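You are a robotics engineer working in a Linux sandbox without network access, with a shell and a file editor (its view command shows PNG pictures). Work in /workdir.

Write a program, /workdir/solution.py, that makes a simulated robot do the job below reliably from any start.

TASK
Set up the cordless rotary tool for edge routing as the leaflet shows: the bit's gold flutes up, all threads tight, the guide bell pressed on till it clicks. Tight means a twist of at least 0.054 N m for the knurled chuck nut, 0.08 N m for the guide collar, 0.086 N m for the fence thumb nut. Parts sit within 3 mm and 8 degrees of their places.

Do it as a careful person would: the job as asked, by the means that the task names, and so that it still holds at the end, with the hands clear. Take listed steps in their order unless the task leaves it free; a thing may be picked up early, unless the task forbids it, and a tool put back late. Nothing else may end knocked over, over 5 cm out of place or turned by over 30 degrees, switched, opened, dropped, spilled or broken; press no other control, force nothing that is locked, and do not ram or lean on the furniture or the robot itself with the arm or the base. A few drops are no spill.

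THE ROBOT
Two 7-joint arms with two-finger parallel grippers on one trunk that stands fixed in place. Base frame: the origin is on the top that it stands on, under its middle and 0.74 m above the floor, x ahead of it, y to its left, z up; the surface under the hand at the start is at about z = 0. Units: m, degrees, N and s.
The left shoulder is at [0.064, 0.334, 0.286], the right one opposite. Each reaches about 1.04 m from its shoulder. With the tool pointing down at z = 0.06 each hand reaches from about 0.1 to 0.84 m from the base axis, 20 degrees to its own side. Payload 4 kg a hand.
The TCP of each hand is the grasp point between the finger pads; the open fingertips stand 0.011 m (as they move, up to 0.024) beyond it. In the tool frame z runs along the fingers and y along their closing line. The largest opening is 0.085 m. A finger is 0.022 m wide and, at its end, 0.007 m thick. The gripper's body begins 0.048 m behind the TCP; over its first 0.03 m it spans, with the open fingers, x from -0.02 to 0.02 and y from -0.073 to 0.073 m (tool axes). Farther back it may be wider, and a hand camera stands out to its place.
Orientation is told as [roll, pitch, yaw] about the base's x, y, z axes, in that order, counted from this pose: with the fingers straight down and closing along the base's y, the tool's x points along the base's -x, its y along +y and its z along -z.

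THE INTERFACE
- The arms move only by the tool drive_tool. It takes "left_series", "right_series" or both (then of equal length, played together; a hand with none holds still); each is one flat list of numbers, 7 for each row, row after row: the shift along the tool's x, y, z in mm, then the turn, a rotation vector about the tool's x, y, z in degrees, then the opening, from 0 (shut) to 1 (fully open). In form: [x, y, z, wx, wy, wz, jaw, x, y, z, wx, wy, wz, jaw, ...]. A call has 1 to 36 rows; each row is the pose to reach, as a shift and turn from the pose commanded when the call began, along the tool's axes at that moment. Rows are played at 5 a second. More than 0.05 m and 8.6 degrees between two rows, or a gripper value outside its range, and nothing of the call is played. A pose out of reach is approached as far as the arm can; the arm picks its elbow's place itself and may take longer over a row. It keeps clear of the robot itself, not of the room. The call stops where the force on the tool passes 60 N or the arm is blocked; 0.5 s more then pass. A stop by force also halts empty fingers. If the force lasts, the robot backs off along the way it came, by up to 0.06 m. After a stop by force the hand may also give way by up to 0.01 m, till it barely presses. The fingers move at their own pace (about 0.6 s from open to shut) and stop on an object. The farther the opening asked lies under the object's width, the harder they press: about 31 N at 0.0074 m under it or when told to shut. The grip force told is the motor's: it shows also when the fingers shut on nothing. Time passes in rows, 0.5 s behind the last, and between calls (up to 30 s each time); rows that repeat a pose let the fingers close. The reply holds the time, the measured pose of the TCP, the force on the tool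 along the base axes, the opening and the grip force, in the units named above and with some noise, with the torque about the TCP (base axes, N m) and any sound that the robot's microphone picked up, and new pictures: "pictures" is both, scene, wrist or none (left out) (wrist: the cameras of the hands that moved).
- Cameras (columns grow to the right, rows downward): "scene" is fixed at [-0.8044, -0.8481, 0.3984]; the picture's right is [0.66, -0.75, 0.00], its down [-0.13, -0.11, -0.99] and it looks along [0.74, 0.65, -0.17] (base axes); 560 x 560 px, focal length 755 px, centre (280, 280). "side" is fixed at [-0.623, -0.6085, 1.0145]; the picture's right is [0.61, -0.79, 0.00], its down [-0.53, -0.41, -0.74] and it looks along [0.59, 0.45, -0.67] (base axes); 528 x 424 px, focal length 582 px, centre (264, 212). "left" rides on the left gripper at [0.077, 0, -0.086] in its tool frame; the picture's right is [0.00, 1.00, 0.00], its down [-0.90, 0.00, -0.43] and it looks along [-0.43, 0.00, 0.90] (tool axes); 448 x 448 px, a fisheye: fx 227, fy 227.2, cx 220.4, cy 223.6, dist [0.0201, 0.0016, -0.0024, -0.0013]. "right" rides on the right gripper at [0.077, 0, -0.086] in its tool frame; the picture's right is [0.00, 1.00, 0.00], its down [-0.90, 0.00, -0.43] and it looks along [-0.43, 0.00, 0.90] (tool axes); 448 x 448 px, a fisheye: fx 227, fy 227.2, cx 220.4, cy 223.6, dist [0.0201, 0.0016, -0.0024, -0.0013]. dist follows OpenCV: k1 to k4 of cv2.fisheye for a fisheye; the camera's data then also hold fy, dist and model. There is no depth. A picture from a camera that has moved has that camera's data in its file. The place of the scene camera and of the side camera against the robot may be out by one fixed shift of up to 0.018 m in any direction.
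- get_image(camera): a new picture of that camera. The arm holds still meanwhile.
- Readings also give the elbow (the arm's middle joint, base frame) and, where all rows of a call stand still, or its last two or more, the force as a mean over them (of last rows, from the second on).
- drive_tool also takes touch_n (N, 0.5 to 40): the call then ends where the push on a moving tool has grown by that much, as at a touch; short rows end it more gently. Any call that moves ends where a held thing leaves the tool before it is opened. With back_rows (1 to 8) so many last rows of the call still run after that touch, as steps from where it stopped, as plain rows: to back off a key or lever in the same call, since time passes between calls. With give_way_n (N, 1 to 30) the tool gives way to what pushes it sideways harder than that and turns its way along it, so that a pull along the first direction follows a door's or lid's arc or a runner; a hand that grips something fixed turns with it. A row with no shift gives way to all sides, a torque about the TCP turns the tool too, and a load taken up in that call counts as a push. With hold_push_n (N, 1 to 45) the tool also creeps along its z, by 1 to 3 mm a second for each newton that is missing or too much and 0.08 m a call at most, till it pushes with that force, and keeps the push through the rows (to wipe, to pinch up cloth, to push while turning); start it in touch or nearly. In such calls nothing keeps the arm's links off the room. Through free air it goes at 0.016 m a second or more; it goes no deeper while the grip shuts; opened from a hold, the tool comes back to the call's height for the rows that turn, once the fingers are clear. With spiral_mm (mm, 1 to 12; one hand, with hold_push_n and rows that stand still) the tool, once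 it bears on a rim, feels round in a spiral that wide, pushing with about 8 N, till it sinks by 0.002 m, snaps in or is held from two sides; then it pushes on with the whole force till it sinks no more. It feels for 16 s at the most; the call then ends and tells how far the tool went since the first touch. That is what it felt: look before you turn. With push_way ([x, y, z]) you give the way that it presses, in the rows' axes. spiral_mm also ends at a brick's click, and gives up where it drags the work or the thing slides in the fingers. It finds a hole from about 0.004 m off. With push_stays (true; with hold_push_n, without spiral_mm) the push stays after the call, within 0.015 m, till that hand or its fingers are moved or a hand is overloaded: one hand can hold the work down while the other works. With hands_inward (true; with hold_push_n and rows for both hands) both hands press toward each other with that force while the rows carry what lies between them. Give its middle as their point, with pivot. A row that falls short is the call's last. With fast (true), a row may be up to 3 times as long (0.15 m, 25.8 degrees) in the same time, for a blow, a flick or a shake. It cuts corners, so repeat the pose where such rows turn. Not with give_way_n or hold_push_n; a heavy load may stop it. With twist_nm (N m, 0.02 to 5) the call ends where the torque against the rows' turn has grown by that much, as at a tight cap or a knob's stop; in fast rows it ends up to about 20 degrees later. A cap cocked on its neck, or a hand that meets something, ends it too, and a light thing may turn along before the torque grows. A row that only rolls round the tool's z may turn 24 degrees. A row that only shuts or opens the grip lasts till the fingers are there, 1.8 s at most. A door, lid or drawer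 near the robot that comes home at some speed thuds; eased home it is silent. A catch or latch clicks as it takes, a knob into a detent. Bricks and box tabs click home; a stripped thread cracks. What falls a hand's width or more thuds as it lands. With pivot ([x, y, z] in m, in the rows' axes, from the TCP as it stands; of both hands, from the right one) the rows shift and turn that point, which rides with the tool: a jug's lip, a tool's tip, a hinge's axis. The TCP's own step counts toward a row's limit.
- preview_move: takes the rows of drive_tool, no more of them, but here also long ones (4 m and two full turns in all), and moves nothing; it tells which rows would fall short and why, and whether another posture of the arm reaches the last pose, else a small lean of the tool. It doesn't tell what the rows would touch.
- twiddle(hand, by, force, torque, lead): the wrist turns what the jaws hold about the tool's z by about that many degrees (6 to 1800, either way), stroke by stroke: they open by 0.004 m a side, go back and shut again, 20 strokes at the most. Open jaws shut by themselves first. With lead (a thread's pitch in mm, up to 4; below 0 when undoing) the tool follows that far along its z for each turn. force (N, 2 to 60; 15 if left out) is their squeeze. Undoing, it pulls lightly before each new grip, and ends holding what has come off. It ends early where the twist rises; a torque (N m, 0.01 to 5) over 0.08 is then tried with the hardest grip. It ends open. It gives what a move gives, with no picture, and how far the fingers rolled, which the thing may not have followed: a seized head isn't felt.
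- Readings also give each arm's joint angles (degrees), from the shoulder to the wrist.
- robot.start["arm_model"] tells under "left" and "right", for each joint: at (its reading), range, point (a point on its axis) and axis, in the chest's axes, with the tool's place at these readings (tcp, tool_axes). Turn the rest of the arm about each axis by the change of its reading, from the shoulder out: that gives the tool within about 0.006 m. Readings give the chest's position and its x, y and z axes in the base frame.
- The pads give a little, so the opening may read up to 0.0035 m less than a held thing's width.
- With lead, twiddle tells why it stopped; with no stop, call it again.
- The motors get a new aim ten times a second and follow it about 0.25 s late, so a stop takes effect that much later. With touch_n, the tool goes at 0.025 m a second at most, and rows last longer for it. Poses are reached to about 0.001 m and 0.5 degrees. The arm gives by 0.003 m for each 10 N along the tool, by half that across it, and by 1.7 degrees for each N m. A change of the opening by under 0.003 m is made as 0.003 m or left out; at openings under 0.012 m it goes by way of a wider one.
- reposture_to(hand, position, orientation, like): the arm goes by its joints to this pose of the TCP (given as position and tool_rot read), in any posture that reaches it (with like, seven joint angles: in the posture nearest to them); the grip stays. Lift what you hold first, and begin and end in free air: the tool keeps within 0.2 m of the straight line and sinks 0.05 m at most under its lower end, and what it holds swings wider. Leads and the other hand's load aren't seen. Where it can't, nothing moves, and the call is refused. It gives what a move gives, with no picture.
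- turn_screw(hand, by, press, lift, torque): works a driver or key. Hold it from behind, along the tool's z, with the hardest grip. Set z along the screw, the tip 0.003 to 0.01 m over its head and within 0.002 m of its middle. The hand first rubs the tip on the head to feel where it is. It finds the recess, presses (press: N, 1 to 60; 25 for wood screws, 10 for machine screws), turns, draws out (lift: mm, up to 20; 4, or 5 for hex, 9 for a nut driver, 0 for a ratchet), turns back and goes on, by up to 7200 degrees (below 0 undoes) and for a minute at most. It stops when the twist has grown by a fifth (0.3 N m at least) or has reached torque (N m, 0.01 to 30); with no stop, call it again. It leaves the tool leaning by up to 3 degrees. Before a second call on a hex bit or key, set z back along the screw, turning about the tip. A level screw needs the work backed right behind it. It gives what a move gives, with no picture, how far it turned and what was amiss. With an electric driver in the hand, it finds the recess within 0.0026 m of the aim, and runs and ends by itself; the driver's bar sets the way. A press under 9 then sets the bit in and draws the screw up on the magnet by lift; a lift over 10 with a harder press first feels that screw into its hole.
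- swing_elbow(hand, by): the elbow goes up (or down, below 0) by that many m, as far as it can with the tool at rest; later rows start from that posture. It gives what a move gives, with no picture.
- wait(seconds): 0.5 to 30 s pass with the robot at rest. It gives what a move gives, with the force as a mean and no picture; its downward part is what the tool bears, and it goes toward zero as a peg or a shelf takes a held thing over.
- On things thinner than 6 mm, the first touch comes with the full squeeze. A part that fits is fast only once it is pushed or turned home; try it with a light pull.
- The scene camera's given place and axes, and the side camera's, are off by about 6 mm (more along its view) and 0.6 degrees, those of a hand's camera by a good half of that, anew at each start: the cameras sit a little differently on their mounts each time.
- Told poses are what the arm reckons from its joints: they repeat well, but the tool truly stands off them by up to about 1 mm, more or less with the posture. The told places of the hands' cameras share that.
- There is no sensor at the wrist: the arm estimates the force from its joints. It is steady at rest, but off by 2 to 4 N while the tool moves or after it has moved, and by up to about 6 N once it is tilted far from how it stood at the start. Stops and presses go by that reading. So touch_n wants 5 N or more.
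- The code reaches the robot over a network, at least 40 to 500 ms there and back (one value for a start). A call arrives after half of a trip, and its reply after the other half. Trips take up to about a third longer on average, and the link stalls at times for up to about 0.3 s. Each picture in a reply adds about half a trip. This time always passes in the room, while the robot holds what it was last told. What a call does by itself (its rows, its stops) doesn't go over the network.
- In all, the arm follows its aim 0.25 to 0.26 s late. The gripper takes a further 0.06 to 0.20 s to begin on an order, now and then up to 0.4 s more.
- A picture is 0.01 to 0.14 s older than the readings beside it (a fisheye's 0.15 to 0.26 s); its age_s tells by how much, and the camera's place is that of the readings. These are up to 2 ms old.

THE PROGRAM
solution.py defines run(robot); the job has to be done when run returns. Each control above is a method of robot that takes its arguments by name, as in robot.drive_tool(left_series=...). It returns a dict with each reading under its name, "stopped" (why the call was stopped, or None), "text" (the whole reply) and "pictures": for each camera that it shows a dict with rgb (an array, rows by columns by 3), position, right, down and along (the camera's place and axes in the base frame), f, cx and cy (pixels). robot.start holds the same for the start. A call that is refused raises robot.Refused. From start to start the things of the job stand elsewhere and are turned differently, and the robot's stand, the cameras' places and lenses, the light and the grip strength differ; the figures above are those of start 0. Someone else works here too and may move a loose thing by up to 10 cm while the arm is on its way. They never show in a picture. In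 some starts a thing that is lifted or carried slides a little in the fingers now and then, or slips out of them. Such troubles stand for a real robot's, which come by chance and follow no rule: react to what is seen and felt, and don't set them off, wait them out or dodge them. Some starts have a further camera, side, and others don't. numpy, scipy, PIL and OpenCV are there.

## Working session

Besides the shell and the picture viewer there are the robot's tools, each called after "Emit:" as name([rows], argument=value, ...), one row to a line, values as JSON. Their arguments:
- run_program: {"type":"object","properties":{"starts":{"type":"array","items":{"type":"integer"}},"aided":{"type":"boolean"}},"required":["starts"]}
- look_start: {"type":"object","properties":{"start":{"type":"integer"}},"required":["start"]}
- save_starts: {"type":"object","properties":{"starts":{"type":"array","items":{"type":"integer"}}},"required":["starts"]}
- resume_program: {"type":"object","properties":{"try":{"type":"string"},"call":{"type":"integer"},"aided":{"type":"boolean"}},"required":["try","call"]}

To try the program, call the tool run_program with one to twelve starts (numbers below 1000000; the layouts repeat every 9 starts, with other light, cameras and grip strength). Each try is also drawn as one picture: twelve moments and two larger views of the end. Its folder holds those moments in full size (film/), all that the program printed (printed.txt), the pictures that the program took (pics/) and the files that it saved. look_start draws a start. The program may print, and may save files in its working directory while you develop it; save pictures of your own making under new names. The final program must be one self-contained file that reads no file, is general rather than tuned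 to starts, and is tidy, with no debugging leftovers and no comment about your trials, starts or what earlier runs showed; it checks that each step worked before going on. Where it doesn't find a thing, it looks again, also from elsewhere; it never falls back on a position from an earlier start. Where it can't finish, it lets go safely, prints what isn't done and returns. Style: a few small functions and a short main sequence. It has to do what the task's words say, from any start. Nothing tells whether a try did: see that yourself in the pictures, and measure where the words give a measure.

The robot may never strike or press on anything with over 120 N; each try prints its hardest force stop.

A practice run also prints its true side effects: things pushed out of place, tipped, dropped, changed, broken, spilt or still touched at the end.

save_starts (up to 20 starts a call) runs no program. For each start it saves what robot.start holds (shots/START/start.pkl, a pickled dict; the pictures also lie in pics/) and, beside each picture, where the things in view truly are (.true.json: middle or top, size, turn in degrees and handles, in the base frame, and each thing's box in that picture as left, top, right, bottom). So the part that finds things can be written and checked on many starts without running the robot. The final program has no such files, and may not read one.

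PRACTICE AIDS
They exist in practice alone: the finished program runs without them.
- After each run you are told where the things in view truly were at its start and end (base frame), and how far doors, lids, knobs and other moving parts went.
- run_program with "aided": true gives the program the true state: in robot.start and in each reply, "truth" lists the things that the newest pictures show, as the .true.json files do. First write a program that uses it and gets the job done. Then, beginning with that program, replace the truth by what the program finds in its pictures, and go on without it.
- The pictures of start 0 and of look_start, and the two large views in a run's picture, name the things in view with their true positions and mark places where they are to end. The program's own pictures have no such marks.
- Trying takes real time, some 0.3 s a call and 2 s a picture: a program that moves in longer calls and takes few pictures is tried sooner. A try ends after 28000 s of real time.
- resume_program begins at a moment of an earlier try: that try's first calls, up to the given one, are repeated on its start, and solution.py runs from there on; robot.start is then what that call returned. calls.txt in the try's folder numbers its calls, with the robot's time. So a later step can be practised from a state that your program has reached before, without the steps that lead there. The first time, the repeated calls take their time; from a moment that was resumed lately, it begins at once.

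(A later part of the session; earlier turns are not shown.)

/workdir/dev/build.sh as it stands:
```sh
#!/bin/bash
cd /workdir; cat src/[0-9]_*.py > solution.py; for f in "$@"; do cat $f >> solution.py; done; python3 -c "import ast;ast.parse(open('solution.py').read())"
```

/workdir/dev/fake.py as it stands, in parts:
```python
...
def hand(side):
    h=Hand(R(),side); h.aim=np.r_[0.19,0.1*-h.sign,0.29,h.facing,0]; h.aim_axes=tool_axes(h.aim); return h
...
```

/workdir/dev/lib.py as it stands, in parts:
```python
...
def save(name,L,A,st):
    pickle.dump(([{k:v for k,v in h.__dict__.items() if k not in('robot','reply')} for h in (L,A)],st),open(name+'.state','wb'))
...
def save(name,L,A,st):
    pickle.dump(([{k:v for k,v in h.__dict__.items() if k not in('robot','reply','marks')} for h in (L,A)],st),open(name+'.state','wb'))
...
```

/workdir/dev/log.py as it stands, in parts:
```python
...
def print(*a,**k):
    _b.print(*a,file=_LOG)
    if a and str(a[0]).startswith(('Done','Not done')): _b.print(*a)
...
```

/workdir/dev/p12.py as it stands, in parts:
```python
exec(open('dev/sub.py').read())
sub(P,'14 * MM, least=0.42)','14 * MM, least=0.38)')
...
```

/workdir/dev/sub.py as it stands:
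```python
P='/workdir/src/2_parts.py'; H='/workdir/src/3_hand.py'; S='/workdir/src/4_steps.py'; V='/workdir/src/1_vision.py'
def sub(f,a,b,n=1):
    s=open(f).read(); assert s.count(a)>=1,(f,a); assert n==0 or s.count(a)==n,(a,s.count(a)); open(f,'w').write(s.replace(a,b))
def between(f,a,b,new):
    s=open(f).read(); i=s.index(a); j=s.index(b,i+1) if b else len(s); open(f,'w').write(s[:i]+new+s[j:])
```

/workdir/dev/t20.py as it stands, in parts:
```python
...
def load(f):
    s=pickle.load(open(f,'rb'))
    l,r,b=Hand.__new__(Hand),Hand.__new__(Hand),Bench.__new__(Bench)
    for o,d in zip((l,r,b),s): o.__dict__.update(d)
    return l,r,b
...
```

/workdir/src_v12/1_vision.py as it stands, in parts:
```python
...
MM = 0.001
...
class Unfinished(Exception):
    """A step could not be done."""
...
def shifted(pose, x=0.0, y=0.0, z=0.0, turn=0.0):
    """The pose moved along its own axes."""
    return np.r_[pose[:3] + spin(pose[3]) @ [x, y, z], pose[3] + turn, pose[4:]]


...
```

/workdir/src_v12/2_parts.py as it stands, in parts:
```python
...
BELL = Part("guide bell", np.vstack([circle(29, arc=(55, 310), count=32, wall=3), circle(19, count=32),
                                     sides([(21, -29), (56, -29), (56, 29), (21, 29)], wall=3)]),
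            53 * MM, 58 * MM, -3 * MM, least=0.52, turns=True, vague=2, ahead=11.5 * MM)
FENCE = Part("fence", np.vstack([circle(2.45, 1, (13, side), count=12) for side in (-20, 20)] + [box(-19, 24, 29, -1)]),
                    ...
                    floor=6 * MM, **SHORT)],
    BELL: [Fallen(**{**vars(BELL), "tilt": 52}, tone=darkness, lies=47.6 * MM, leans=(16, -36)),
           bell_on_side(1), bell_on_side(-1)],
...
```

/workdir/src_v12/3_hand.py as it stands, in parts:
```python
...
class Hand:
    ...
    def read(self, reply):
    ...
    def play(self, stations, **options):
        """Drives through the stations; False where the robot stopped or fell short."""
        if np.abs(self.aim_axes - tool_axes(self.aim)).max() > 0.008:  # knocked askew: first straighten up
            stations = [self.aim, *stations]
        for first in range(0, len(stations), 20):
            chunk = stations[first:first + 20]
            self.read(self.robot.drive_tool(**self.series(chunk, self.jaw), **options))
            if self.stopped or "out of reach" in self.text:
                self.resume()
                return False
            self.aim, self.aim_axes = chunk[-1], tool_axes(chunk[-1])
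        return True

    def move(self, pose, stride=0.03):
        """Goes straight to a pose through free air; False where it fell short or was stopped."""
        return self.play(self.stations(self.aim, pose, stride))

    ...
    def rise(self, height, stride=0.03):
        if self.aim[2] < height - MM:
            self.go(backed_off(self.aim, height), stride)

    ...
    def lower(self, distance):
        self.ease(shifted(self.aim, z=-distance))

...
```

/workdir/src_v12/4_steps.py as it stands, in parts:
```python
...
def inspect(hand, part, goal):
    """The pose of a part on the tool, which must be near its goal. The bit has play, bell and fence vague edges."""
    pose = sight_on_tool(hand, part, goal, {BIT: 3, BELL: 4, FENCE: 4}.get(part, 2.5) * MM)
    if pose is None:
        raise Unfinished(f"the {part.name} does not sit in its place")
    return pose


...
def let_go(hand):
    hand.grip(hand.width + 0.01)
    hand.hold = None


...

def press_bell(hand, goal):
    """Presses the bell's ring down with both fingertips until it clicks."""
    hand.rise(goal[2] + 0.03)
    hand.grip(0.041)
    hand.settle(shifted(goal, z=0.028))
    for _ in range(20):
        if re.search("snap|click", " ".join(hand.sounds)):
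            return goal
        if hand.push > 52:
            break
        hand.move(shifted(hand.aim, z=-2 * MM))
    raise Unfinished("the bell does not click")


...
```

Emit:
run_program(starts=[150,151,152,153,154,155,156,157,158,159,160,161])

```text
start 150: the program ran to its end; ended at 1674 s after 743 calls; force stops 0; side effects: none; picture: runs/087_start150/film.png
truly, at the start (base frame, m): collet middle [0.155, 0.08, 0.023], turned -90.0 degrees; fluted trimming bit middle [0.155, 0.13, 0.041], turned -90.0 degrees; edge fence middle [0.16, -0.338, 0.009], turned -104.0 degrees; knurled chuck nut middle [0.164, 0.19, 0.023], turned -85.0 degrees; guide collar middle [0.01, 0.093, 0.017], turned -103.0 degrees; guide bell middle [0.227, -0.228, 0.036], turned -114.0 degrees; fence thumb nut middle [0.088, -0.151, 0.007], turned -123.0 degrees; fence thumb nut middle [-0.045, -0.201, 0.007], turned -107.0 degrees; edge guide leaflet middle [0.311, 0.096, 0.133], turned -87.0 degrees; sander leaflet middle [0.339, -0.65, 0.133], turned -90.0 degrees; scrap tray middle [0.115, -0.52, 0.015], turned -90.0 degrees; cordless rotary tool middle [0.125, -0.05, 0.087], turned -90.0 degrees; worn sanding sleeve middle [0.125, -0.74, 0.117], turned -90.0 degrees
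truly, at the end (base frame, m): edge fence middle [0.125, -0.082, 0.215], turned -89.0 degrees; knurled chuck nut middle [0.125, -0.05, 0.169], turned -110.0 degrees; guide collar middle [0.125, -0.05, 0.158], turned 20.0 degrees; guide bell middle [0.125, -0.064, 0.189], turned -90.0 degrees; fence thumb nut middle [0.105, -0.095, 0.223], turned -86.0 degrees; fence thumb nut middle [0.145, -0.095, 0.223], turned -139.0 degrees; cordless rotary tool middle [0.125, -0.05, 0.087], turned -89.0 degrees; worn sanding sleeve middle [0.125, -0.74, 0.117], turned -90.0 degrees; edge guide leaflet middle [0.311, 0.096, 0.133], turned -87.0 degrees; new rubber drum middle [0.145, -0.91, 0.03], turned -90.0 degrees; sander leaflet middle [0.339, -0.65, 0.133], turned -90.0 degrees
Step: finding the tool
Step: collet
Step: bit
Trying again: the bit slipped out of the fingers.
Step: chuck nut
Step: guide collar
Step: guide bell
Step: fence
Step: first thumb nut
Step: second thumb nut
Done: the tool is set up for edge routing.

start 151: the program ran to its end; ended at 1530 s after 649 calls; force stops 0; side effects: none; picture: runs/087_start151/film.png
truly, at the start (base frame, m): collet middle [0.155, 0.08, 0.023], turned -90.0 degrees; fluted trimming bit middle [0.155, 0.13, 0.041], turned -90.0 degrees; edge fence middle [0.29, -0.298, 0.009], turned -112.0 degrees; knurled chuck nut middle [0.164, 0.167, 0.023], turned -89.0 degrees; guide collar middle [0.091, 0.151, 0.017], turned -86.0 degrees; guide bell middle [0.173, -0.202, 0.036], turned -92.0 degrees; fence thumb nut middle [0.058, -0.183, 0.007], turned -91.0 degrees; fence thumb nut middle [0.024, -0.252, 0.007], turned -70.0 degrees; edge guide leaflet middle [0.313, 0.085, 0.133], turned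 -82.0 degrees; sander leaflet middle [0.339, -0.65, 0.133], turned -90.0 degrees; cordless rotary tool middle [0.125, -0.05, 0.087], turned -90.0 degrees
truly, at the end (base frame, m): fluted trimming bit middle [0.125, -0.049, 0.183], turned -90.0 degrees; edge fence middle [0.123, -0.081, 0.215], turned -91.0 degrees; knurled chuck nut middle [0.125, -0.05, 0.169], turned -28.0 degrees; guide collar middle [0.125, -0.05, 0.158], turned -92.0 degrees; guide bell middle [0.124, -0.063, 0.189], turned -91.0 degrees; fence thumb nut middle [0.104, -0.094, 0.223], turned -48.0 degrees; fence thumb nut middle [0.144, -0.095, 0.223], turned 173.0 degrees; cordless rotary tool middle [0.125, -0.05, 0.087], turned -90.0 degrees; worn sanding sleeve middle [0.125, -0.74, 0.117], turned -90.0 degrees; edge guide leaflet middle [0.313, 0.085, 0.133], turned -82.0 degrees; new rubber drum middle [0.145, -0.91, 0.03], turned -90.0 degrees; sander leaflet middle [0.339, -0.65, 0.133], turned -90.0 degrees
Step: finding the tool
Step: collet
Step: bit
Step: chuck nut
Step: guide collar
Step: guide bell
Step: fence
Step: first thumb nut
Step: second thumb nut
Done: the tool is set up for edge routing.

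start 152: the program ran to its end; ended at 1312 s after 622 calls; force stops 0; side effects: none; picture: runs/087_start152/film.png
truly, at the start (base frame, m): collet middle [0.155, 0.08, 0.023], turned -90.0 degrees; fluted trimming bit middle [0.155, 0.13, 0.041], turned -90.0 degrees; edge fence middle [0.28, -0.203, 0.009], turned -76.0 degrees; knurled chuck nut middle [0.148, 0.156, 0.023], turned -91.0 degrees; guide collar middle [0.055, 0.103, 0.017], turned -70.0 degrees; guide bell middle [0.178, -0.221, 0.036], turned -92.0 degrees; fence thumb nut middle [0.093, -0.186, 0.007], turned -108.0 degrees; fence thumb nut middle [-0.025, -0.122, 0.007], turned -112.0 degrees; edge guide leaflet middle [0.303, 0.159, 0.133], turned -96.0 degrees; cordless rotary tool middle [0.125, -0.05, 0.087], turned -90.0 degrees; sander leaflet middle [0.339, -0.65, 0.133], turned -90.0 degrees
truly, at the end (base frame, m): fluted trimming bit middle [0.125, -0.05, 0.183], turned -138.0 degrees; edge fence middle [0.126, -0.082, 0.215], turned -90.0 degrees; knurled chuck nut middle [0.125, -0.05, 0.169], turned 19.0 degrees; guide collar middle [0.125, -0.05, 0.158], turned -10.0 degrees; guide bell middle [0.125, -0.063, 0.189], turned -90.0 degrees; fence thumb nut middle [0.105, -0.095, 0.223], turned -177.0 degrees; fence thumb nut middle [0.145, -0.095, 0.223], turned -128.0 degrees; cordless rotary tool middle [0.125, -0.05, 0.087], turned -89.0 degrees; edge guide leaflet middle [0.303, 0.159, 0.133], turned -96.0 degrees; new rubber drum middle [0.145, -0.91, 0.03], turned -90.0 degrees; sander leaflet middle [0.339, -0.65, 0.133], turned -90.0 degrees
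Step: finding the tool
Step: collet
Step: bit
Step: chuck nut
Step: guide collar
Step: guide bell
Step: fence
Step: first thumb nut
Step: second thumb nut
Done: the tool is set up for edge routing.

start 153: the program ran to its end; ended at 1295 s after 629 calls; force stops 0; side effects: none; picture: runs/087_start153/film.png
truly, at the start (base frame, m): collet middle [0.155, 0.08, 0.023], turned -90.0 degrees; fluted trimming bit middle [0.155, 0.13, 0.041], turned -90.0 degrees; edge fence middle [0.3, -0.306, 0.009], turned -117.0 degrees; knurled chuck nut middle [0.166, 0.168, 0.023], turned -90.0 degrees; guide collar middle [0.065, 0.132, 0.017], turned -57.0 degrees; guide bell middle [0.162, -0.203, 0.036], turned -87.0 degrees; fence thumb nut middle [0.037, -0.115, 0.007], turned -107.0 degrees; fence thumb nut middle [0.08, -0.208, 0.007], turned -65.0 degrees; edge guide leaflet middle [0.311, 0.076, 0.133], turned -97.0 degrees; cordless rotary tool middle [0.125, -0.05, 0.087], turned -90.0 degrees; sander leaflet middle [0.339, -0.65, 0.133], turned -90.0 degrees; scrap tray middle [0.115, -0.52, 0.015], turned -90.0 degrees
truly, at the end (base frame, m): edge fence middle [0.125, -0.082, 0.215], turned -90.0 degrees; knurled chuck nut middle [0.125, -0.05, 0.169], turned -42.0 degrees; guide collar middle [0.125, -0.05, 0.158], turned -26.0 degrees; guide bell middle [0.125, -0.064, 0.189], turned -90.0 degrees; fence thumb nut middle [0.105, -0.095, 0.223], turned -95.0 degrees; fence thumb nut middle [0.145, -0.095, 0.223], turned 158.0 degrees; cordless rotary tool middle [0.125, -0.05, 0.087], turned -89.0 degrees; edge guide leaflet middle [0.311, 0.076, 0.133], turned -97.0 degrees; new rubber drum middle [0.145, -0.91, 0.03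], turned -90.0 degrees; sander leaflet middle [0.339, -0.65, 0.133], turned -90.0 degrees
Step: finding the tool
Step: collet
Step: bit
Step: chuck nut
Step: guide collar
Step: guide bell
Step: fence
Step: first thumb nut
Step: second thumb nut
Done: the tool is set up for edge routing.

start 154: the program ran to its end; ended at 1507 s after 708 calls; force stops 0; side effects: none; picture: runs/087_start154/film.png
truly, at the start (base frame, m): collet middle [0.155, 0.08, 0.023], turned -90.0 degrees; fluted trimming bit middle [0.155, 0.13, 0.041], turned -90.0 degrees; edge fence middle [0.268, -0.243, 0.009], turned -59.0 degrees; knurled chuck nut middle [0.163, 0.188, 0.023], turned -95.0 degrees; guide collar middle [0.079, 0.12, 0.017], turned -119.0 degrees; guide bell middle [0.17, -0.224, 0.036], turned -68.0 degrees; fence thumb nut middle [0.081, -0.196, 0.007], turned -103.0 degrees; fence thumb nut middle [0.027, -0.14, 0.007], turned -103.0 degrees; edge guide leaflet middle [0.341, 0.105, 0.133], turned -88.0 degrees; sander leaflet middle [0.339, -0.65, 0.133], turned -90.0 degrees; cordless rotary tool middle [0.125, -0.05, 0.087], turned -90.0 degrees; scrap tray middle [0.115, -0.52, 0.015], turned -90.0 degrees
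truly, at the end (base frame, m): edge fence middle [0.125, -0.082, 0.215], turned -90.0 degrees; knurled chuck nut middle [0.125, -0.05, 0.169], turned -138.0 degrees; guide collar middle [0.125, -0.05, 0.158], turned -149.0 degrees; guide bell middle [0.125, -0.064, 0.189], turned -90.0 degrees; fence thumb nut middle [0.145, -0.095, 0.223], turned 176.0 degrees; fence thumb nut middle [0.105, -0.095, 0.223], turned -109.0 degrees; cordless rotary tool middle [0.125, -0.05, 0.087], turned -89.0 degrees; edge guide leaflet middle [0.341, 0.105, 0.133], turned -88.0 degrees; new rubber drum middle [0.145, -0.91, 0.03], turned -90.0 degrees; sander leaflet middle [0.339, -0.65, 0.133], turned -90.0 degrees
Step: finding the tool
Step: collet
Step: bit
Step: chuck nut
Step: guide collar
Step: guide bell
Step: fence
Trying again: the fence is not where it should be.
Step: first thumb nut
Step: second thumb nut
Done: the tool is set up for edge routing.

start 155: the program ran to its end; ended at 1494 s after 707 calls; force stops 0; side effects: none; picture: runs/087_start155/film.png
truly, at the start (base frame, m): collet middle [0.155, 0.08, 0.023], turned -90.0 degrees; fluted trimming bit middle [0.155, 0.13, 0.041], turned -90.0 degrees; edge fence middle [0.26, -0.335, 0.009], turned -70.0 degrees; knurled chuck nut middle [0.153, 0.165, 0.023], turned -100.0 degrees; guide collar middle [0.029, 0.106, 0.017], turned -91.0 degrees; guide bell middle [0.272, -0.203, 0.036], turned -94.0 degrees; fence thumb nut middle [0.129, -0.213, 0.007], turned -98.0 degrees; fence thumb nut middle [-0.03, -0.251, 0.007], turned -72.0 degrees; sander leaflet middle [0.339, -0.65, 0.133], turned -90.0 degrees; edge guide leaflet middle [0.301, 0.15, 0.133], turned -93.0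 degrees; cordless rotary tool middle [0.125, -0.05, 0.087], turned -90.0 degrees; worn sanding sleeve middle [0.125, -0.74, 0.117], turned -90.0 degrees; scrap tray middle [0.115, -0.52, 0.015], turned -90.0 degrees
truly, at the end (base frame, m): fluted trimming bit middle [0.125, -0.05, 0.183], turned -88.0 degrees; edge fence middle [0.126, -0.082, 0.215], turned -89.0 degrees; knurled chuck nut middle [0.125, -0.05, 0.169], turned -9.0 degrees; guide collar middle [0.125, -0.05, 0.158], turned -30.0 degrees; guide bell middle [0.125, -0.064, 0.189], turned -89.0 degrees; fence thumb nut middle [0.106, -0.095, 0.223], turned 136.0 degrees; fence thumb nut middle [0.146, -0.095, 0.223], turned -148.0 degrees; cordless rotary tool middle [0.125, -0.05, 0.087], turned -89.0 degrees; worn sanding sleeve middle [0.125, -0.74, 0.117], turned -90.0 degrees; edge guide leaflet middle [0.301, 0.15, 0.133], turned -93.0 degrees; new rubber drum middle [0.145, -0.91, 0.03], turned -90.0 degrees; sander leaflet middle [0.339, -0.65, 0.133], turned -90.0 degrees
Step: finding the tool
Step: collet
Step: bit
Step: chuck nut
Step: guide collar
Step: guide bell
Step: fence
Step: first thumb nut
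Step: second thumb nut
Done: the tool is set up for edge routing.

start 156: the program ran to its end; ended at 1434 s after 635 calls; force stops 0; side effects: none; picture: runs/087_start156/film.png
truly, at the start (base frame, m): collet middle [0.155, 0.08, 0.023], turned -90.0 degrees; fluted trimming bit middle [0.155, 0.13, 0.041], turned -90.0 degrees; edge fence middle [0.266, -0.3, 0.009], turned -76.0 degrees; knurled chuck nut middle [0.161, 0.157, 0.023], turned -94.0 degrees; guide collar middle [0.064, 0.118, 0.017], turned -86.0 degrees; guide bell middle [0.132, -0.179, 0.036], turned -94.0 degrees; fence thumb nut middle [0.058, -0.206, 0.007], turned -110.0 degrees; fence thumb nut middle [-0.011, -0.187, 0.007], turned -78.0 degrees; sander leaflet middle [0.339, -0.65, 0.133], turned -90.0 degrees; edge guide leaflet middle [0.295, 0.155, 0.133], turned -91.0 degrees; cordless rotary tool middle [0.125, -0.05, 0.087], turned -90.0 degrees; worn sanding sleeve middle [0.125, -0.74, 0.117], turned -90.0 degrees; scrap tray middle [0.115, -0.52, 0.015], turned -90.0 degrees
truly, at the end (base frame, m): edge fence middle [0.126, -0.082, 0.215], turned -89.0 degrees; knurled chuck nut middle [0.125, -0.05, 0.169], turned -27.0 degrees; guide collar middle [0.125, -0.05, 0.158], turned -24.0 degrees; guide bell middle [0.125, -0.064, 0.189], turned -89.0 degrees; fence thumb nut middle [0.106, -0.096, 0.223], turned 4.0 degrees; fence thumb nut middle [0.146, -0.095, 0.223], turned -56.0 degrees; cordless rotary tool middle [0.125, -0.05, 0.087], turned -89.0 degrees; edge guide leaflet middle [0.295, 0.155, 0.133], turned -91.0 degrees; new rubber drum middle [0.145, -0.91, 0.03], turned -90.0 degrees; sander leaflet middle [0.339, -0.65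, 0.133], turned -90.0 degrees
Step: finding the tool
Step: collet
Step: bit
Step: chuck nut
Step: guide collar
Step: guide bell
Step: fence
Step: first thumb nut
Step: second thumb nut
Done: the tool is set up for edge routing.

start 157: the program ran to its end; ended at 1269 s after 608 calls; force stops 0; side effects: none; picture: runs/087_start157/film.png
truly, at the start (base frame, m): collet middle [0.155, 0.13, 0.023], turned -90.0 degrees; fluted trimming bit middle [0.155, 0.18, 0.041], turned -90.0 degrees; edge fence middle [0.256, -0.209, 0.009], turned -95.0 degrees; knurled chuck nut middle [0.141, 0.235, 0.023], turned -90.0 degrees; guide collar middle [0.034, 0.123, 0.017], turned -96.0 degrees; guide bell middle [0.15, -0.155, 0.036], turned -111.0 degrees; fence thumb nut middle [0.008, -0.13, 0.007], turned -104.0 degrees; fence thumb nut middle [0.014, -0.088, 0.007], turned -81.0 degrees; edge guide leaflet middle [0.333, 0.119, 0.133], turned -91.0 degrees; cordless rotary tool middle [0.125, 0.0, 0.087], turned -90.0 degrees; sander leaflet middle [0.339, -0.6, 0.133], turned -90.0 degrees
truly, at the end (base frame, m): fluted trimming bit middle [0.125, 0.0, 0.183], turned -87.0 degrees; edge fence middle [0.125, -0.032, 0.215], turned -89.0 degrees; guide collar middle [0.125, 0.0, 0.158], turned -51.0 degrees; guide bell middle [0.125, -0.014, 0.189], turned -90.0 degrees; fence thumb nut middle [0.145, -0.045, 0.223], turned -122.0 degrees; fence thumb nut middle [0.105, -0.045, 0.223], turned -76.0 degrees; cordless rotary tool middle [0.125, 0.0, 0.087], turned -89.0 degrees; worn sanding sleeve middle [0.125, -0.69, 0.117], turned -90.0 degrees; edge guide leaflet middle [0.333, 0.119, 0.133], turned -91.0 degrees; new rubber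 drum middle [0.145, -0.86, 0.03], turned -90.0 degrees
Step: finding the tool
Step: collet
Step: bit
Step: chuck nut
Step: guide collar
Step: guide bell
Step: fence
Step: first thumb nut
Step: second thumb nut
Done: the tool is set up for edge routing.

start 158: the program ran to its end; ended at 1460 s after 651 calls; force stops 0; side effects: none; picture: runs/087_start158/film.png
truly, at the start (base frame, m): collet middle [0.155, 0.08, 0.023], turned -90.0 degrees; fluted trimming bit middle [0.155, 0.13, 0.041], turned -90.0 degrees; edge fence middle [0.228, -0.331, 0.009], turned -72.0 degrees; knurled chuck nut middle [0.165, 0.177, 0.023], turned -88.0 degrees; guide collar middle [0.087, 0.149, 0.017], turned -114.0 degrees; guide bell middle [0.211, -0.179, 0.036], turned -99.0 degrees; fence thumb nut middle [0.012, -0.135, 0.007], turned -110.0 degrees; fence thumb nut middle [0.05, -0.111, 0.007], turned -95.0 degrees; edge guide leaflet middle [0.307, 0.139, 0.133], turned -85.0 degrees; cordless rotary tool middle [0.125, -0.05, 0.087], turned -90.0 degrees; sander leaflet middle [0.339, -0.65, 0.133], turned -90.0 degrees; scrap tray middle [0.115, -0.52, 0.015], turned -90.0 degrees
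truly, at the end (base frame, m): edge fence middle [0.126, -0.082, 0.215], turned -89.0 degrees; knurled chuck nut middle [0.125, -0.05, 0.169], turned -71.0 degrees; guide collar middle [0.125, -0.05, 0.158], turned -112.0 degrees; guide bell middle [0.125, -0.064, 0.189], turned -89.0 degrees; fence thumb nut middle [0.146, -0.095, 0.223], turned -117.0 degrees; fence thumb nut middle [0.106, -0.095, 0.223], turned -118.0 degrees; cordless rotary tool middle [0.125, -0.05, 0.087], turned -89.0 degrees; edge guide leaflet middle [0.307, 0.139, 0.133], turned -85.0 degrees; new rubber drum middle [0.145, -0.91, 0.03], turned -90.0 degrees; sander leaflet middle [0.339, -0.65, 0.133], turned -90.0 degrees
Step: finding the tool
Step: collet
Step: bit
Step: chuck nut
Step: guide collar
Step: guide bell
Step: fence
Step: first thumb nut
Step: second thumb nut
Done: the tool is set up for edge routing.

start 159: the program ran to its end; ended at 2188 s after 1386 calls; force stops 0; side effects: none; picture: runs/087_start159/film.png
truly, at the start (base frame, m): collet middle [0.155, 0.08, 0.023], turned -90.0 degrees; fluted trimming bit middle [0.155, 0.13, 0.041], turned -90.0 degrees; edge fence middle [0.16, -0.338, 0.009], turned -104.0 degrees; knurled chuck nut middle [0.164, 0.19, 0.023], turned -85.0 degrees; guide collar middle [0.01, 0.093, 0.017], turned -103.0 degrees; guide bell middle [0.227, -0.228, 0.036], turned -114.0 degrees; fence thumb nut middle [0.088, -0.151, 0.007], turned -123.0 degrees; fence thumb nut middle [-0.045, -0.201, 0.007], turned -107.0 degrees; edge guide leaflet middle [0.311, 0.096, 0.133], turned -87.0 degrees; cordless rotary tool middle [0.125, -0.05, 0.087], turned -90.0 degrees; sander leaflet middle [0.339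, -0.65, 0.133], turned -90.0 degrees
truly, at the end (base frame, m): fluted trimming bit middle [0.126, -0.05, 0.183], turned -82.0 degrees; edge fence middle [0.16, -0.338, 0.009], turned -104.0 degrees; knurled chuck nut middle [0.125, -0.05, 0.169], turned -129.0 degrees; guide collar middle [0.125, -0.05, 0.158], turned -43.0 degrees; guide bell middle [0.008, -0.228, 0.026], turned 29.0 degrees; fence thumb nut middle [0.064, -0.171, 0.007], turned -83.0 degrees; fence thumb nut middle [-0.045, -0.201, 0.007], turned -107.0 degrees; worn sanding sleeve middle [0.125, -0.74, 0.117], turned -90.0 degrees; cordless rotary tool middle [0.125, -0.05, 0.087], turned -90.0 degrees; edge guide leaflet middle [0.311, 0.096, 0.133], turned -87.0 degrees; new rubber drum middle [0.145, -0.91, 0.03], turned -90.0 degrees; sander leaflet middle [0.339, -0.65, 0.133], turned -90.0 degrees
Step: finding the tool
Step: collet
Step: bit
Step: chuck nut
Step: guide collar
Step: guide bell
Trying again: the bell does not click.
Trying again: the guide bell is where the hand cannot get at it.
Trying again: the guide bell is where the hand cannot get at it.
Trying again: the guide bell is where the hand cannot get at it.
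Trying again: the guide bell is where the hand cannot get at it.
Trying again: the guide bell is where the hand cannot get at it.
Trying again: the guide bell is where the hand cannot get at it.
Trying again: the guide bell is where the hand cannot get at it.
Trying again: the guide bell is where the hand cannot get at it.
Trying again: the guide bell is where the hand cannot get at it.
Trying again: the guide bell is where the hand cannot get at it.
Trying again: the guide bell is where the hand cannot get at it.
Trying again: the guide bell is where the hand cannot get at it.
Trying again: the guide bell is where the hand cannot get at it.
Trying again: the guide bell is where the hand cannot get at it.
Trying again: the guide bell is where the hand cannot get at it.
Not done: guide bell, and the steps after it (the guide bell could not be put in its place).

start 160: the program ran to its end; ended at 1466 s after 706 calls; force stops 0; side effects: none; picture: runs/087_start160/film.png
truly, at the start (base frame, m): collet middle [0.155, 0.08, 0.023], turned -90.0 degrees; fluted trimming bit middle [0.155, 0.13, 0.041], turned -90.0 degrees; edge fence middle [0.29, -0.298, 0.009], turned -112.0 degrees; knurled chuck nut middle [0.164, 0.167, 0.023], turned -89.0 degrees; guide collar middle [0.091, 0.151, 0.017], turned -86.0 degrees; guide bell middle [0.173, -0.202, 0.036], turned -92.0 degrees; fence thumb nut middle [0.058, -0.183, 0.007], turned -91.0 degrees; fence thumb nut middle [0.024, -0.252, 0.007], turned -70.0 degrees; edge guide leaflet middle [0.313, 0.085, 0.133], turned -82.0 degrees; sander leaflet middle [0.339, -0.65, 0.133], turned -90.0 degrees; scrap tray middle [0.115, -0.52, 0.015], turned -90.0 degrees; cordless rotary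 tool middle [0.125, -0.05, 0.087], turned -90.0 degrees
truly, at the end (base frame, m): edge fence middle [0.126, -0.083, 0.215], turned -88.0 degrees; knurled chuck nut middle [0.125, -0.05, 0.169], turned -21.0 degrees; guide collar middle [0.125, -0.05, 0.158], turned -84.0 degrees; guide bell middle [0.125, -0.064, 0.189], turned -88.0 degrees; fence thumb nut middle [0.107, -0.096, 0.223], turned -105.0 degrees; fence thumb nut middle [0.147, -0.094, 0.223], turned 165.0 degrees; cordless rotary tool middle [0.125, -0.05, 0.087], turned -89.0 degrees; worn sanding sleeve middle [0.125, -0.74, 0.117], turned -90.0 degrees; edge guide leaflet middle [0.313, 0.085, 0.133], turned -82.0 degrees; new rubber drum middle [0.145, -0.91, 0.03], turned -90.0 degrees; sander leaflet middle [0.339, -0.65, 0.133], turned -90.0 degrees
Step: finding the tool
Step: collet
Step: bit
Step: chuck nut
Step: guide collar
Step: guide bell
Step: fence
Step: first thumb nut
Step: second thumb nut
Trying again: the thumb nut has been moved.
Done: the tool is set up for edge routing.

start 161: the program ran to its end; ended at 1349 s after 619 calls; force stops 0; side effects: none; picture: runs/087_start161/film.png
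truly, at the start (base frame, m): collet middle [0.155, 0.08, 0.023], turned -90.0 degrees; fluted trimming bit middle [0.155, 0.13, 0.041], turned -90.0 degrees; edge fence middle [0.28, -0.203, 0.009], turned -76.0 degrees; knurled chuck nut middle [0.148, 0.156, 0.023], turned -91.0 degrees; guide collar middle [0.055, 0.103, 0.017], turned -70.0 degrees; guide bell middle [0.178, -0.221, 0.036], turned -92.0 degrees; fence thumb nut middle [0.093, -0.186, 0.007], turned -108.0 degrees; fence thumb nut middle [-0.025, -0.122, 0.007], turned -112.0 degrees; edge guide leaflet middle [0.303, 0.159, 0.133], turned -96.0 degrees; cordless rotary tool middle [0.125, -0.05, 0.087], turned -90.0 degrees
truly, at the end (base frame, m): edge fence middle [0.126, -0.082, 0.215], turned -89.0 degrees; guide collar middle [0.125, -0.05, 0.158], turned 6.0 degrees; guide bell middle [0.125, -0.064, 0.189], turned -89.0 degrees; fence thumb nut middle [0.146, -0.095, 0.223], turned 174.0 degrees; fence thumb nut middle [0.106, -0.096, 0.223], turned -131.0 degrees; cordless rotary tool middle [0.125, -0.05, 0.087], turned -89.0 degrees; edge guide leaflet middle [0.303, 0.159, 0.133], turned -96.0 degrees; new rubber drum middle [0.145, -0.91, 0.03], turned -90.0 degrees; sander leaflet middle [0.339, -0.65, 0.133], turned -90.0 degrees
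Step: finding the tool
Step: collet
Step: bit
Step: chuck nut
Step: guide collar
Step: guide bell
Step: fence
Step: first thumb nut
Step: second thumb nut
Done: the tool is set up for edge routing.
```

```bash
cd /workdir; ls runs/087_start159/pics | grep left.png | sort -n | head -30 | tr '\n' ' '; echo; awk '$1>318 && $1<440' runs/087_start159/calls.txt | sed 's/drive_tool/d/' | cut -c1-40 | tr '\n' ';'
```

```text
000_left.png 368_left.png 371_left.png 374_left.png 378_left.png 381_left.png 388_left.png 391_left.png 398_left.png 401_left.png 407_left.png 416_left.png 423_left.png 467_left.png 470_left.png 473_left.png 476_left.png 484_left.png 487_left.png 494_left.png 497_left.png 504_left.png 507_left.png 544_left.png 547_left.png 554_left.png 557_left.png 564_left.png 567_left.png 603_left.png 
319 622.8 s reposture_to;320 629.5 s reposture_to;321 629.7 s preview_move;322 632.2 s d;323 633.1 s d;324 634.0 s d;325 635.2 s wait;326 635.4 s get_image;327 637.4 s d;328 638.6 s wait;329 638.8 s get_image;330 640.8 s d;331 642.0 s wait;332 642.2 s get_image;333 644.2 s d;334 645.4 s wait;335 645.6 s get_image;336 647.6 s d;337 648.8 s wait;338 649.0 s get_image;339 649.4 s preview_move;340 650.5 s d;341 650.8 s preview_move;342 652.1 s d;343 653.0 s d;344 654.2 s wait;345 654.4 s get_image;346 656.0 s d;347 657.1 s wait;348 657.3 s get_image;349 663.1 s preview_move;350 663.3 s preview_move;351 665.6 s d;352 667.7 s d;353 668.6 s d;354 669.8 s wait;355 670.0 s get_image;356 672.6 s d;357 673.8 s wait;358 674.0 s get_image;359 676.1 s d;360 677.6 s d;361 678.5 s d;362 679.7 s wait;363 679.9 s get_image;364 684.8 s d;365 686.4 s d;366 687.4 s d;367 688.3 s d;368 689.6 s d;369 691.5 s d;370 693.4 s d;371 694.6 s wait;372 694.8 s get_image;373 695.3 s preview_move;374 696.6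 s d;375 698.7 s d;376 700.6 s d;377 701.9 s d;378 703.1 s wait;379 703.2 s get_image;380 704.5 s d;381 705.4 s d;382 706.7 s d;383 708.0 s d;384 709.3 s d;385 710.6 s d;386 715.3 s d;387 720.0 s d;388 722.4 s d;389 723.7 s d;390 725.7 s d;391 726.8 s d;392 728.1 s d;393 729.0 s d;394 730.3 s d;395 731.6 s d;396 732.9 s d;397 733.8 s d;398 734.7 s d;399 735.6 s d;400 736.5 s d;401 737.5 s d;402 738.4 s d;403 739.3 s d;404 740.2 s d;405 741.1 s d;406 742.0 s d;407 742.9 s d;408 743.8 s d;409 744.7 s d;410 745.6 s d;411 746.5 s d;412 747.4 s d;413 748.3 s d;414 749.2 s d;415 750.1 s d;416 751.1 s d;417 752.2 s d;418 753.5 s d;419 755.3 s d;420 756.5 s wait;421 756.8 s get_image;422 759.4 s d;423 760.6 s wait;424 760.8 s get_image;425 762.2 s d;426 763.4 s wait;427 763.6 s get_image;428 766.2 s d;429 767.4 s wait;430 767.6 s get_image;431 768.0 s preview_move;432 769.1 s d;433 769.3 s preview_move;434 770.4 s d;435 772.5 s d;436 773.4 s d;437 774.6 s wait;438 774.8 s get_image;439 776.4 s d;
```

```bash
cd /workdir; python3 - <<'E'
from PIL import Image
import json
D='runs/087_start159/pics/'
ns=(407,416,423,467,504,507)
im=Image.new('RGB',(448*3,448*2))
for i,n in enumerate(ns):
    im.paste(Image.open(D+f'{n}_left.png').convert('RGB'),(448*(i%3),448*(i//3))); print(n,json.load(open(D+f'{n}_left.json'))['position'])
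im.save('dev/o.png')
E
```

```text
407 [0.1961, -0.2968, 0.1742]
416 [0.1956, -0.2959, 0.168]
423 [0.1236, -0.1385, 0.3686]
467 [0.0802, -0.1123, 0.329]
504 [0.0884, -0.2062, 0.3773]
507 [0.1986, -0.206, 0.3774]
```

View /workdir/dev/o.png

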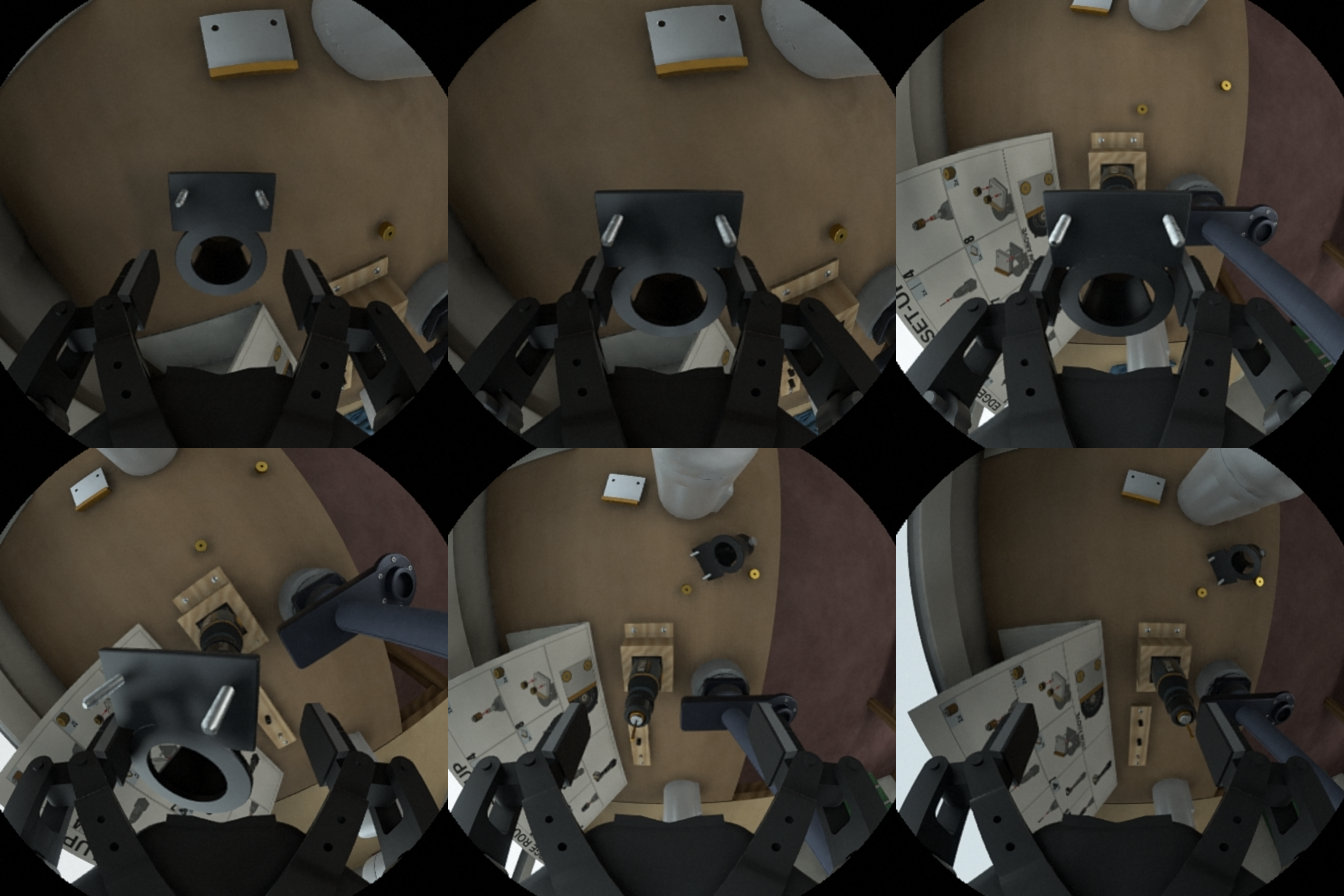

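```bash
cd /workdir; cat > dev/e6.py <<'E'

def run(robot):
    from PIL import Image
    h=Hand(robot,'left'); h.jaw=0.041
    print(h.position,h.width,h.aim,robot.start['left_contact_force'])
    ims=[robot.get_image(camera='left')['pictures']['left']['rgb']]
    for i in range(20):
        h.move(shifted(h.aim,z=-2*MM)); print(i,np.round(h.position*1e3,1),h.width,h.push,h.sounds,h.stopped)
        if i in (2,4,6,10,19): ims.append(robot.get_image(camera='left')['pictures']['left']['rgb'])
    Image.fromarray(np.vstack([np.hstack(ims[:3]),np.hstack(ims[3:])])).save('press.png')
E
dev/build.sh dev/e6.py
```

```text
(no output)
```

Emit:
resume_program(try="runs/087_start159", call=396)

```text
start 159: the program ran to its end; ended at 753 s after 26 calls; force stops 0; side effects: eg bell is still touched; picture: runs/088_start159/film.png
truly, at the start (base frame, m): collet middle [0.155, 0.08, 0.023], turned -90.0 degrees; fluted trimming bit middle [0.155, 0.13, 0.041], turned -90.0 degrees; edge fence middle [0.16, -0.338, 0.009], turned -104.0 degrees; knurled chuck nut middle [0.164, 0.19, 0.023], turned -85.0 degrees; guide collar middle [0.01, 0.093, 0.017], turned -103.0 degrees; guide bell middle [0.227, -0.228, 0.036], turned -114.0 degrees; fence thumb nut middle [0.088, -0.151, 0.007], turned -123.0 degrees; fence thumb nut middle [-0.045, -0.201, 0.007], turned -107.0 degrees; edge guide leaflet middle [0.311, 0.096, 0.133], turned -87.0 degrees; cordless rotary tool middle [0.125, -0.05, 0.087], turned -90.0 degrees; sander leaflet middle [0.339, -0.65, 0.133], turned -90.0 degrees
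truly, at the end (base frame, m): edge fence middle [0.16, -0.338, 0.009], turned -104.0 degrees; knurled chuck nut middle [0.124, -0.051, 0.169], turned -129.0 degrees; guide collar middle [0.124, -0.051, 0.158], turned -43.0 degrees; guide bell middle [0.132, -0.057, 0.212], turned -89.0 degrees; fence thumb nut middle [0.088, -0.151, 0.007], turned -123.0 degrees; fence thumb nut middle [-0.045, -0.201, 0.007], turned -107.0 degrees; cordless rotary tool middle [0.124, -0.051, 0.087], turned -90.0 degrees; edge guide leaflet middle [0.311, 0.096, 0.133], turned -87.0 degrees; worn sanding sleeve middle [0.125, -0.74, 0.117], turned -90.0 degrees; new rubber drum middle [0.145, -0.91, 0.03], turned -90.0 degrees; sander leaflet middle [0.339, -0.65, 0.133], turned -90.0 degrees
[ 0.1249 -0.0503  0.2349] 0.0576 [ 1.24900000e-01 -5.03000000e-02  2.34900000e-01 -9.01996509e+01
 -1.00000609e-01] [0.4, 1.5, 1.2]
0 [124.9 -50.2 232.3] 0.0576 1.4 [] None
1 [124.9 -50.6 230.3] 0.0576 1.7 [] None
2 [124.9 -50.7 229.5] 0.0576 4.0 [] None
3 [124.8 -49.2 226.8] 0.0576 1.6 [] None
4 [125.  -50.7 226.5] 0.0576 4.3 [] None
5 [125.2 -51.  226.4] 0.0576 9.3 [] None
6 [125.1 -51.2 226.4] 0.0576 11.6 [] None
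7 [125.2 -51.2 226.3] 0.0576 15.7 [] None
8 [125.5 -51.6 226.1] 0.0576 19.5 [] None
9 [125.1 -51.8 225.3] 0.0576 23.1 [] None
10 [125.2 -52.  225.3] 0.0576 28.0 [] None
11 [125.  -52.  225.2] 0.0576 29.4 [] None
12 [125.  -52.4 225.3] 0.0576 33.4 [] None
13 [125.  -52.3 225.2] 0.0576 37.5 [] None
14 [125.  -52.5 225.1] 0.0576 41.5 [] None
15 [125.4 -53.1 224.8] 0.0576 44.6 [] None
16 [125.8 -53.7 224.4] 0.0576 47.8 [] None
17 [129.9 -53.9 222.1] 0.0571 45.7 [] None
18 [135.  -53.7 219.6] 0.0569 44.8 [] None
19 [135.3 -54.1 219.5] 0.0571 48.7 [] None
```

```bash
cd /workdir; dev/build.sh; ls runs/088_start159; cp runs/088_start159/press.png dev/o.png
```

```text
calls.txt
film
film.png
pics
press.png
printed.txt
solution.py
```

View /workdir/dev/o.png

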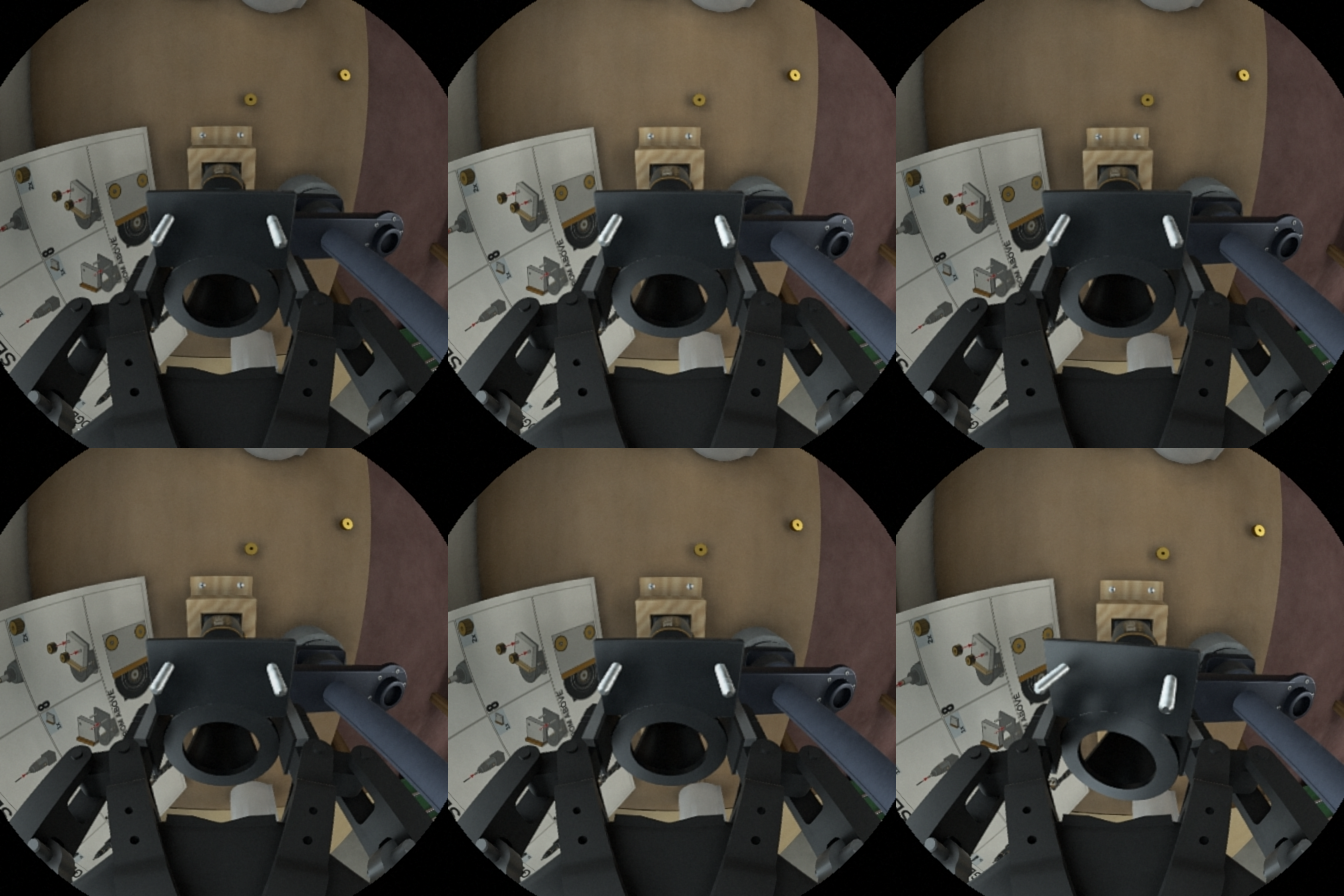

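```bash
cd /workdir; cat > dev/e6.py <<'E'

def run(robot):
    from PIL import Image
    h=Hand(robot,'left'); h.jaw=0
    ims=[]
    def show(t):
        r=robot.get_image(camera='left'); ims.append(r['pictures']['left']['rgb'])
        print(t,np.round(h.position*1e3,1),h.width,h.push,h.stopped,[(np.round(np.array(x['centre'])*1e3,1),x['tilt'],x['yaw']) for x in r.get('truth',[]) if 'bell' in x['name']])
    show('down'); print(robot.start['text'][-300:])
    let_go(h); show('open')
    for i in range(4):
        h.move(shifted(h.aim,z=8*MM)); show('up')
    Image.fromarray(np.vstack([np.hstack(ims[:3]),np.hstack(ims[3:])])).save('press.png')
E
dev/build.sh dev/e6.py
```

```text
(no output)
```

Emit:
resume_program(try="runs/087_start159", call=388, aided=true)

```text
start 159: the program ran to its end; ended at 729 s after 11 calls; force stops 0; side effects: none; picture: runs/089_start159/film.png
truly, at the start (base frame, m): collet middle [0.155, 0.08, 0.023], turned -90.0 degrees; fluted trimming bit middle [0.155, 0.13, 0.041], turned -90.0 degrees; edge fence middle [0.16, -0.338, 0.009], turned -104.0 degrees; knurled chuck nut middle [0.164, 0.19, 0.023], turned -85.0 degrees; guide collar middle [0.01, 0.093, 0.017], turned -103.0 degrees; guide bell middle [0.227, -0.228, 0.036], turned -114.0 degrees; fence thumb nut middle [0.088, -0.151, 0.007], turned -123.0 degrees; fence thumb nut middle [-0.045, -0.201, 0.007], turned -107.0 degrees; edge guide leaflet middle [0.311, 0.096, 0.133], turned -87.0 degrees; cordless rotary tool middle [0.125, -0.05, 0.087], turned -90.0 degrees; sander leaflet middle [0.339, -0.65, 0.133], turned -90.0 degrees
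truly, at the end (base frame, m): fluted trimming bit middle [0.125, -0.05, 0.183], turned -87.0 degrees; edge fence middle [0.16, -0.338, 0.009], turned -104.0 degrees; knurled chuck nut middle [0.125, -0.05, 0.169], turned -129.0 degrees; guide collar middle [0.125, -0.05, 0.158], turned -43.0 degrees; guide bell middle [0.126, -0.063, 0.191], turned -86.0 degrees; fence thumb nut middle [0.088, -0.151, 0.007], turned -123.0 degrees; fence thumb nut middle [-0.045, -0.201, 0.007], turned -107.0 degrees; cordless rotary tool middle [0.125, -0.05, 0.087], turned -90.0 degrees; edge guide leaflet middle [0.311, 0.096, 0.133], turned -87.0 degrees; worn sanding sleeve middle [0.125, -0.74, 0.117], turned -90.0 degrees; new rubber drum middle [0.145, -0.91, 0.03], turned -90.0 degrees; sander leaflet middle [0.339, -0.65, 0.133], turned -90.0 degrees
down [124.9 -61.4 206.5] 0.0576 3.2 stopped in row 6 (left hand): the force on the tool changed by as much as was asked; the commanded pose now lies on the row's line, as far along as the tool got [(array([125., -64., 191.]), 0, -90.0)]
t the tool's z of: [230.0, -230.0]
chest position: [0.0001, 0.0001, 0.2858]
chest axes: [[1.0, 0.0, 0.0], [0.0, 1.0, 0.0], [0.0, 0.0, 1.0]]
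stopped in row 6 (left hand): the force on the tool changed by as much as was asked; the commanded pose now lies on the row's line, as far along as the tool got
open [124.1 -60.9 205.8] 0.0679 0.6 None [(array([129., -64., 194.]), 2, -90.0)]
up [124.8 -61.2 214.4] 0.0679 -0.5 None [(array([130., -64., 202.]), 2, -90.0)]
up [125.8 -60.7 222.8] 0.0684 0.1 None [(array([126., -63., 191.]), 0, -86.0)]
up [125.4 -61.2 231. ] 0.0684 1.7 None [(array([126., -63., 191.]), 0, -86.0)]
up [125.4 -61.3 238.1] 0.0684 1.5 None [(array([126., -63., 191.]), 0, -86.0)]
```

```bash
cd /workdir; python3 - <<'E'
exec(open('dev/sub.py').read())
sub(P,'''53 * MM, 58 * MM, -3 * MM, least=0.52''','''53 * MM, 58 * MM, -8 * MM, least=0.52''')
sub(P,'''{**vars(BELL), "tilt": 52}''','''{**vars(BELL), "tilt": 52, "reach": -3 * MM}''')
sub(S,'''def press_bell(hand, goal):
    """Presses the bell's ring down with both fingertips until it clicks."""
    hand.rise(goal[2] + 0.03)
    hand.grip(0.041)
''','''def leave_bell(hand, goal):
    """Lifts the fingers off the bell and narrows them over its ring. If its rim clings to a pad, it is set on anew."""
    for _ in range(4):
        hand.rise(goal[2] + 0.03, stride=0.005)
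        hand.grip(0.041)
        if hand.width < 0.045:
            return
        hand.lower(0.04)
        let_go(hand)
    raise Unfinished("the bell clings to the fingers")


def press_bell(hand, goal):
    """Presses the bell's ring down with both fingertips until it clicks."""
    leave_bell(hand, goal)
''')
E
cat > dev/e6.py <<'E'

def run(robot):
    h=Hand(robot,'left'); h.jaw=0.041
    def show(t):
        r=robot.get_image(camera='left')
        print(t,np.round(h.position*1e3,1),h.width,h.push,h.sounds,[(np.round(np.array(x['centre'])*1e3,1),x['tilt'],x['yaw']) for x in r.get('truth',[]) if 'bell' in x['name']])
    g=Hand.grip
    def grip(s,o): g(s,o); show('grip %.3f'%o)
    Hand.grip=grip
    goal=np.r_[0.125,-0.05,0.2065,-90]
    press_bell(h,goal); show('pressed'); print(inspect(h,BELL,goal))
E
dev/build.sh dev/e6.py; awk 'length>120' src/*
```

```text
(no output)
```

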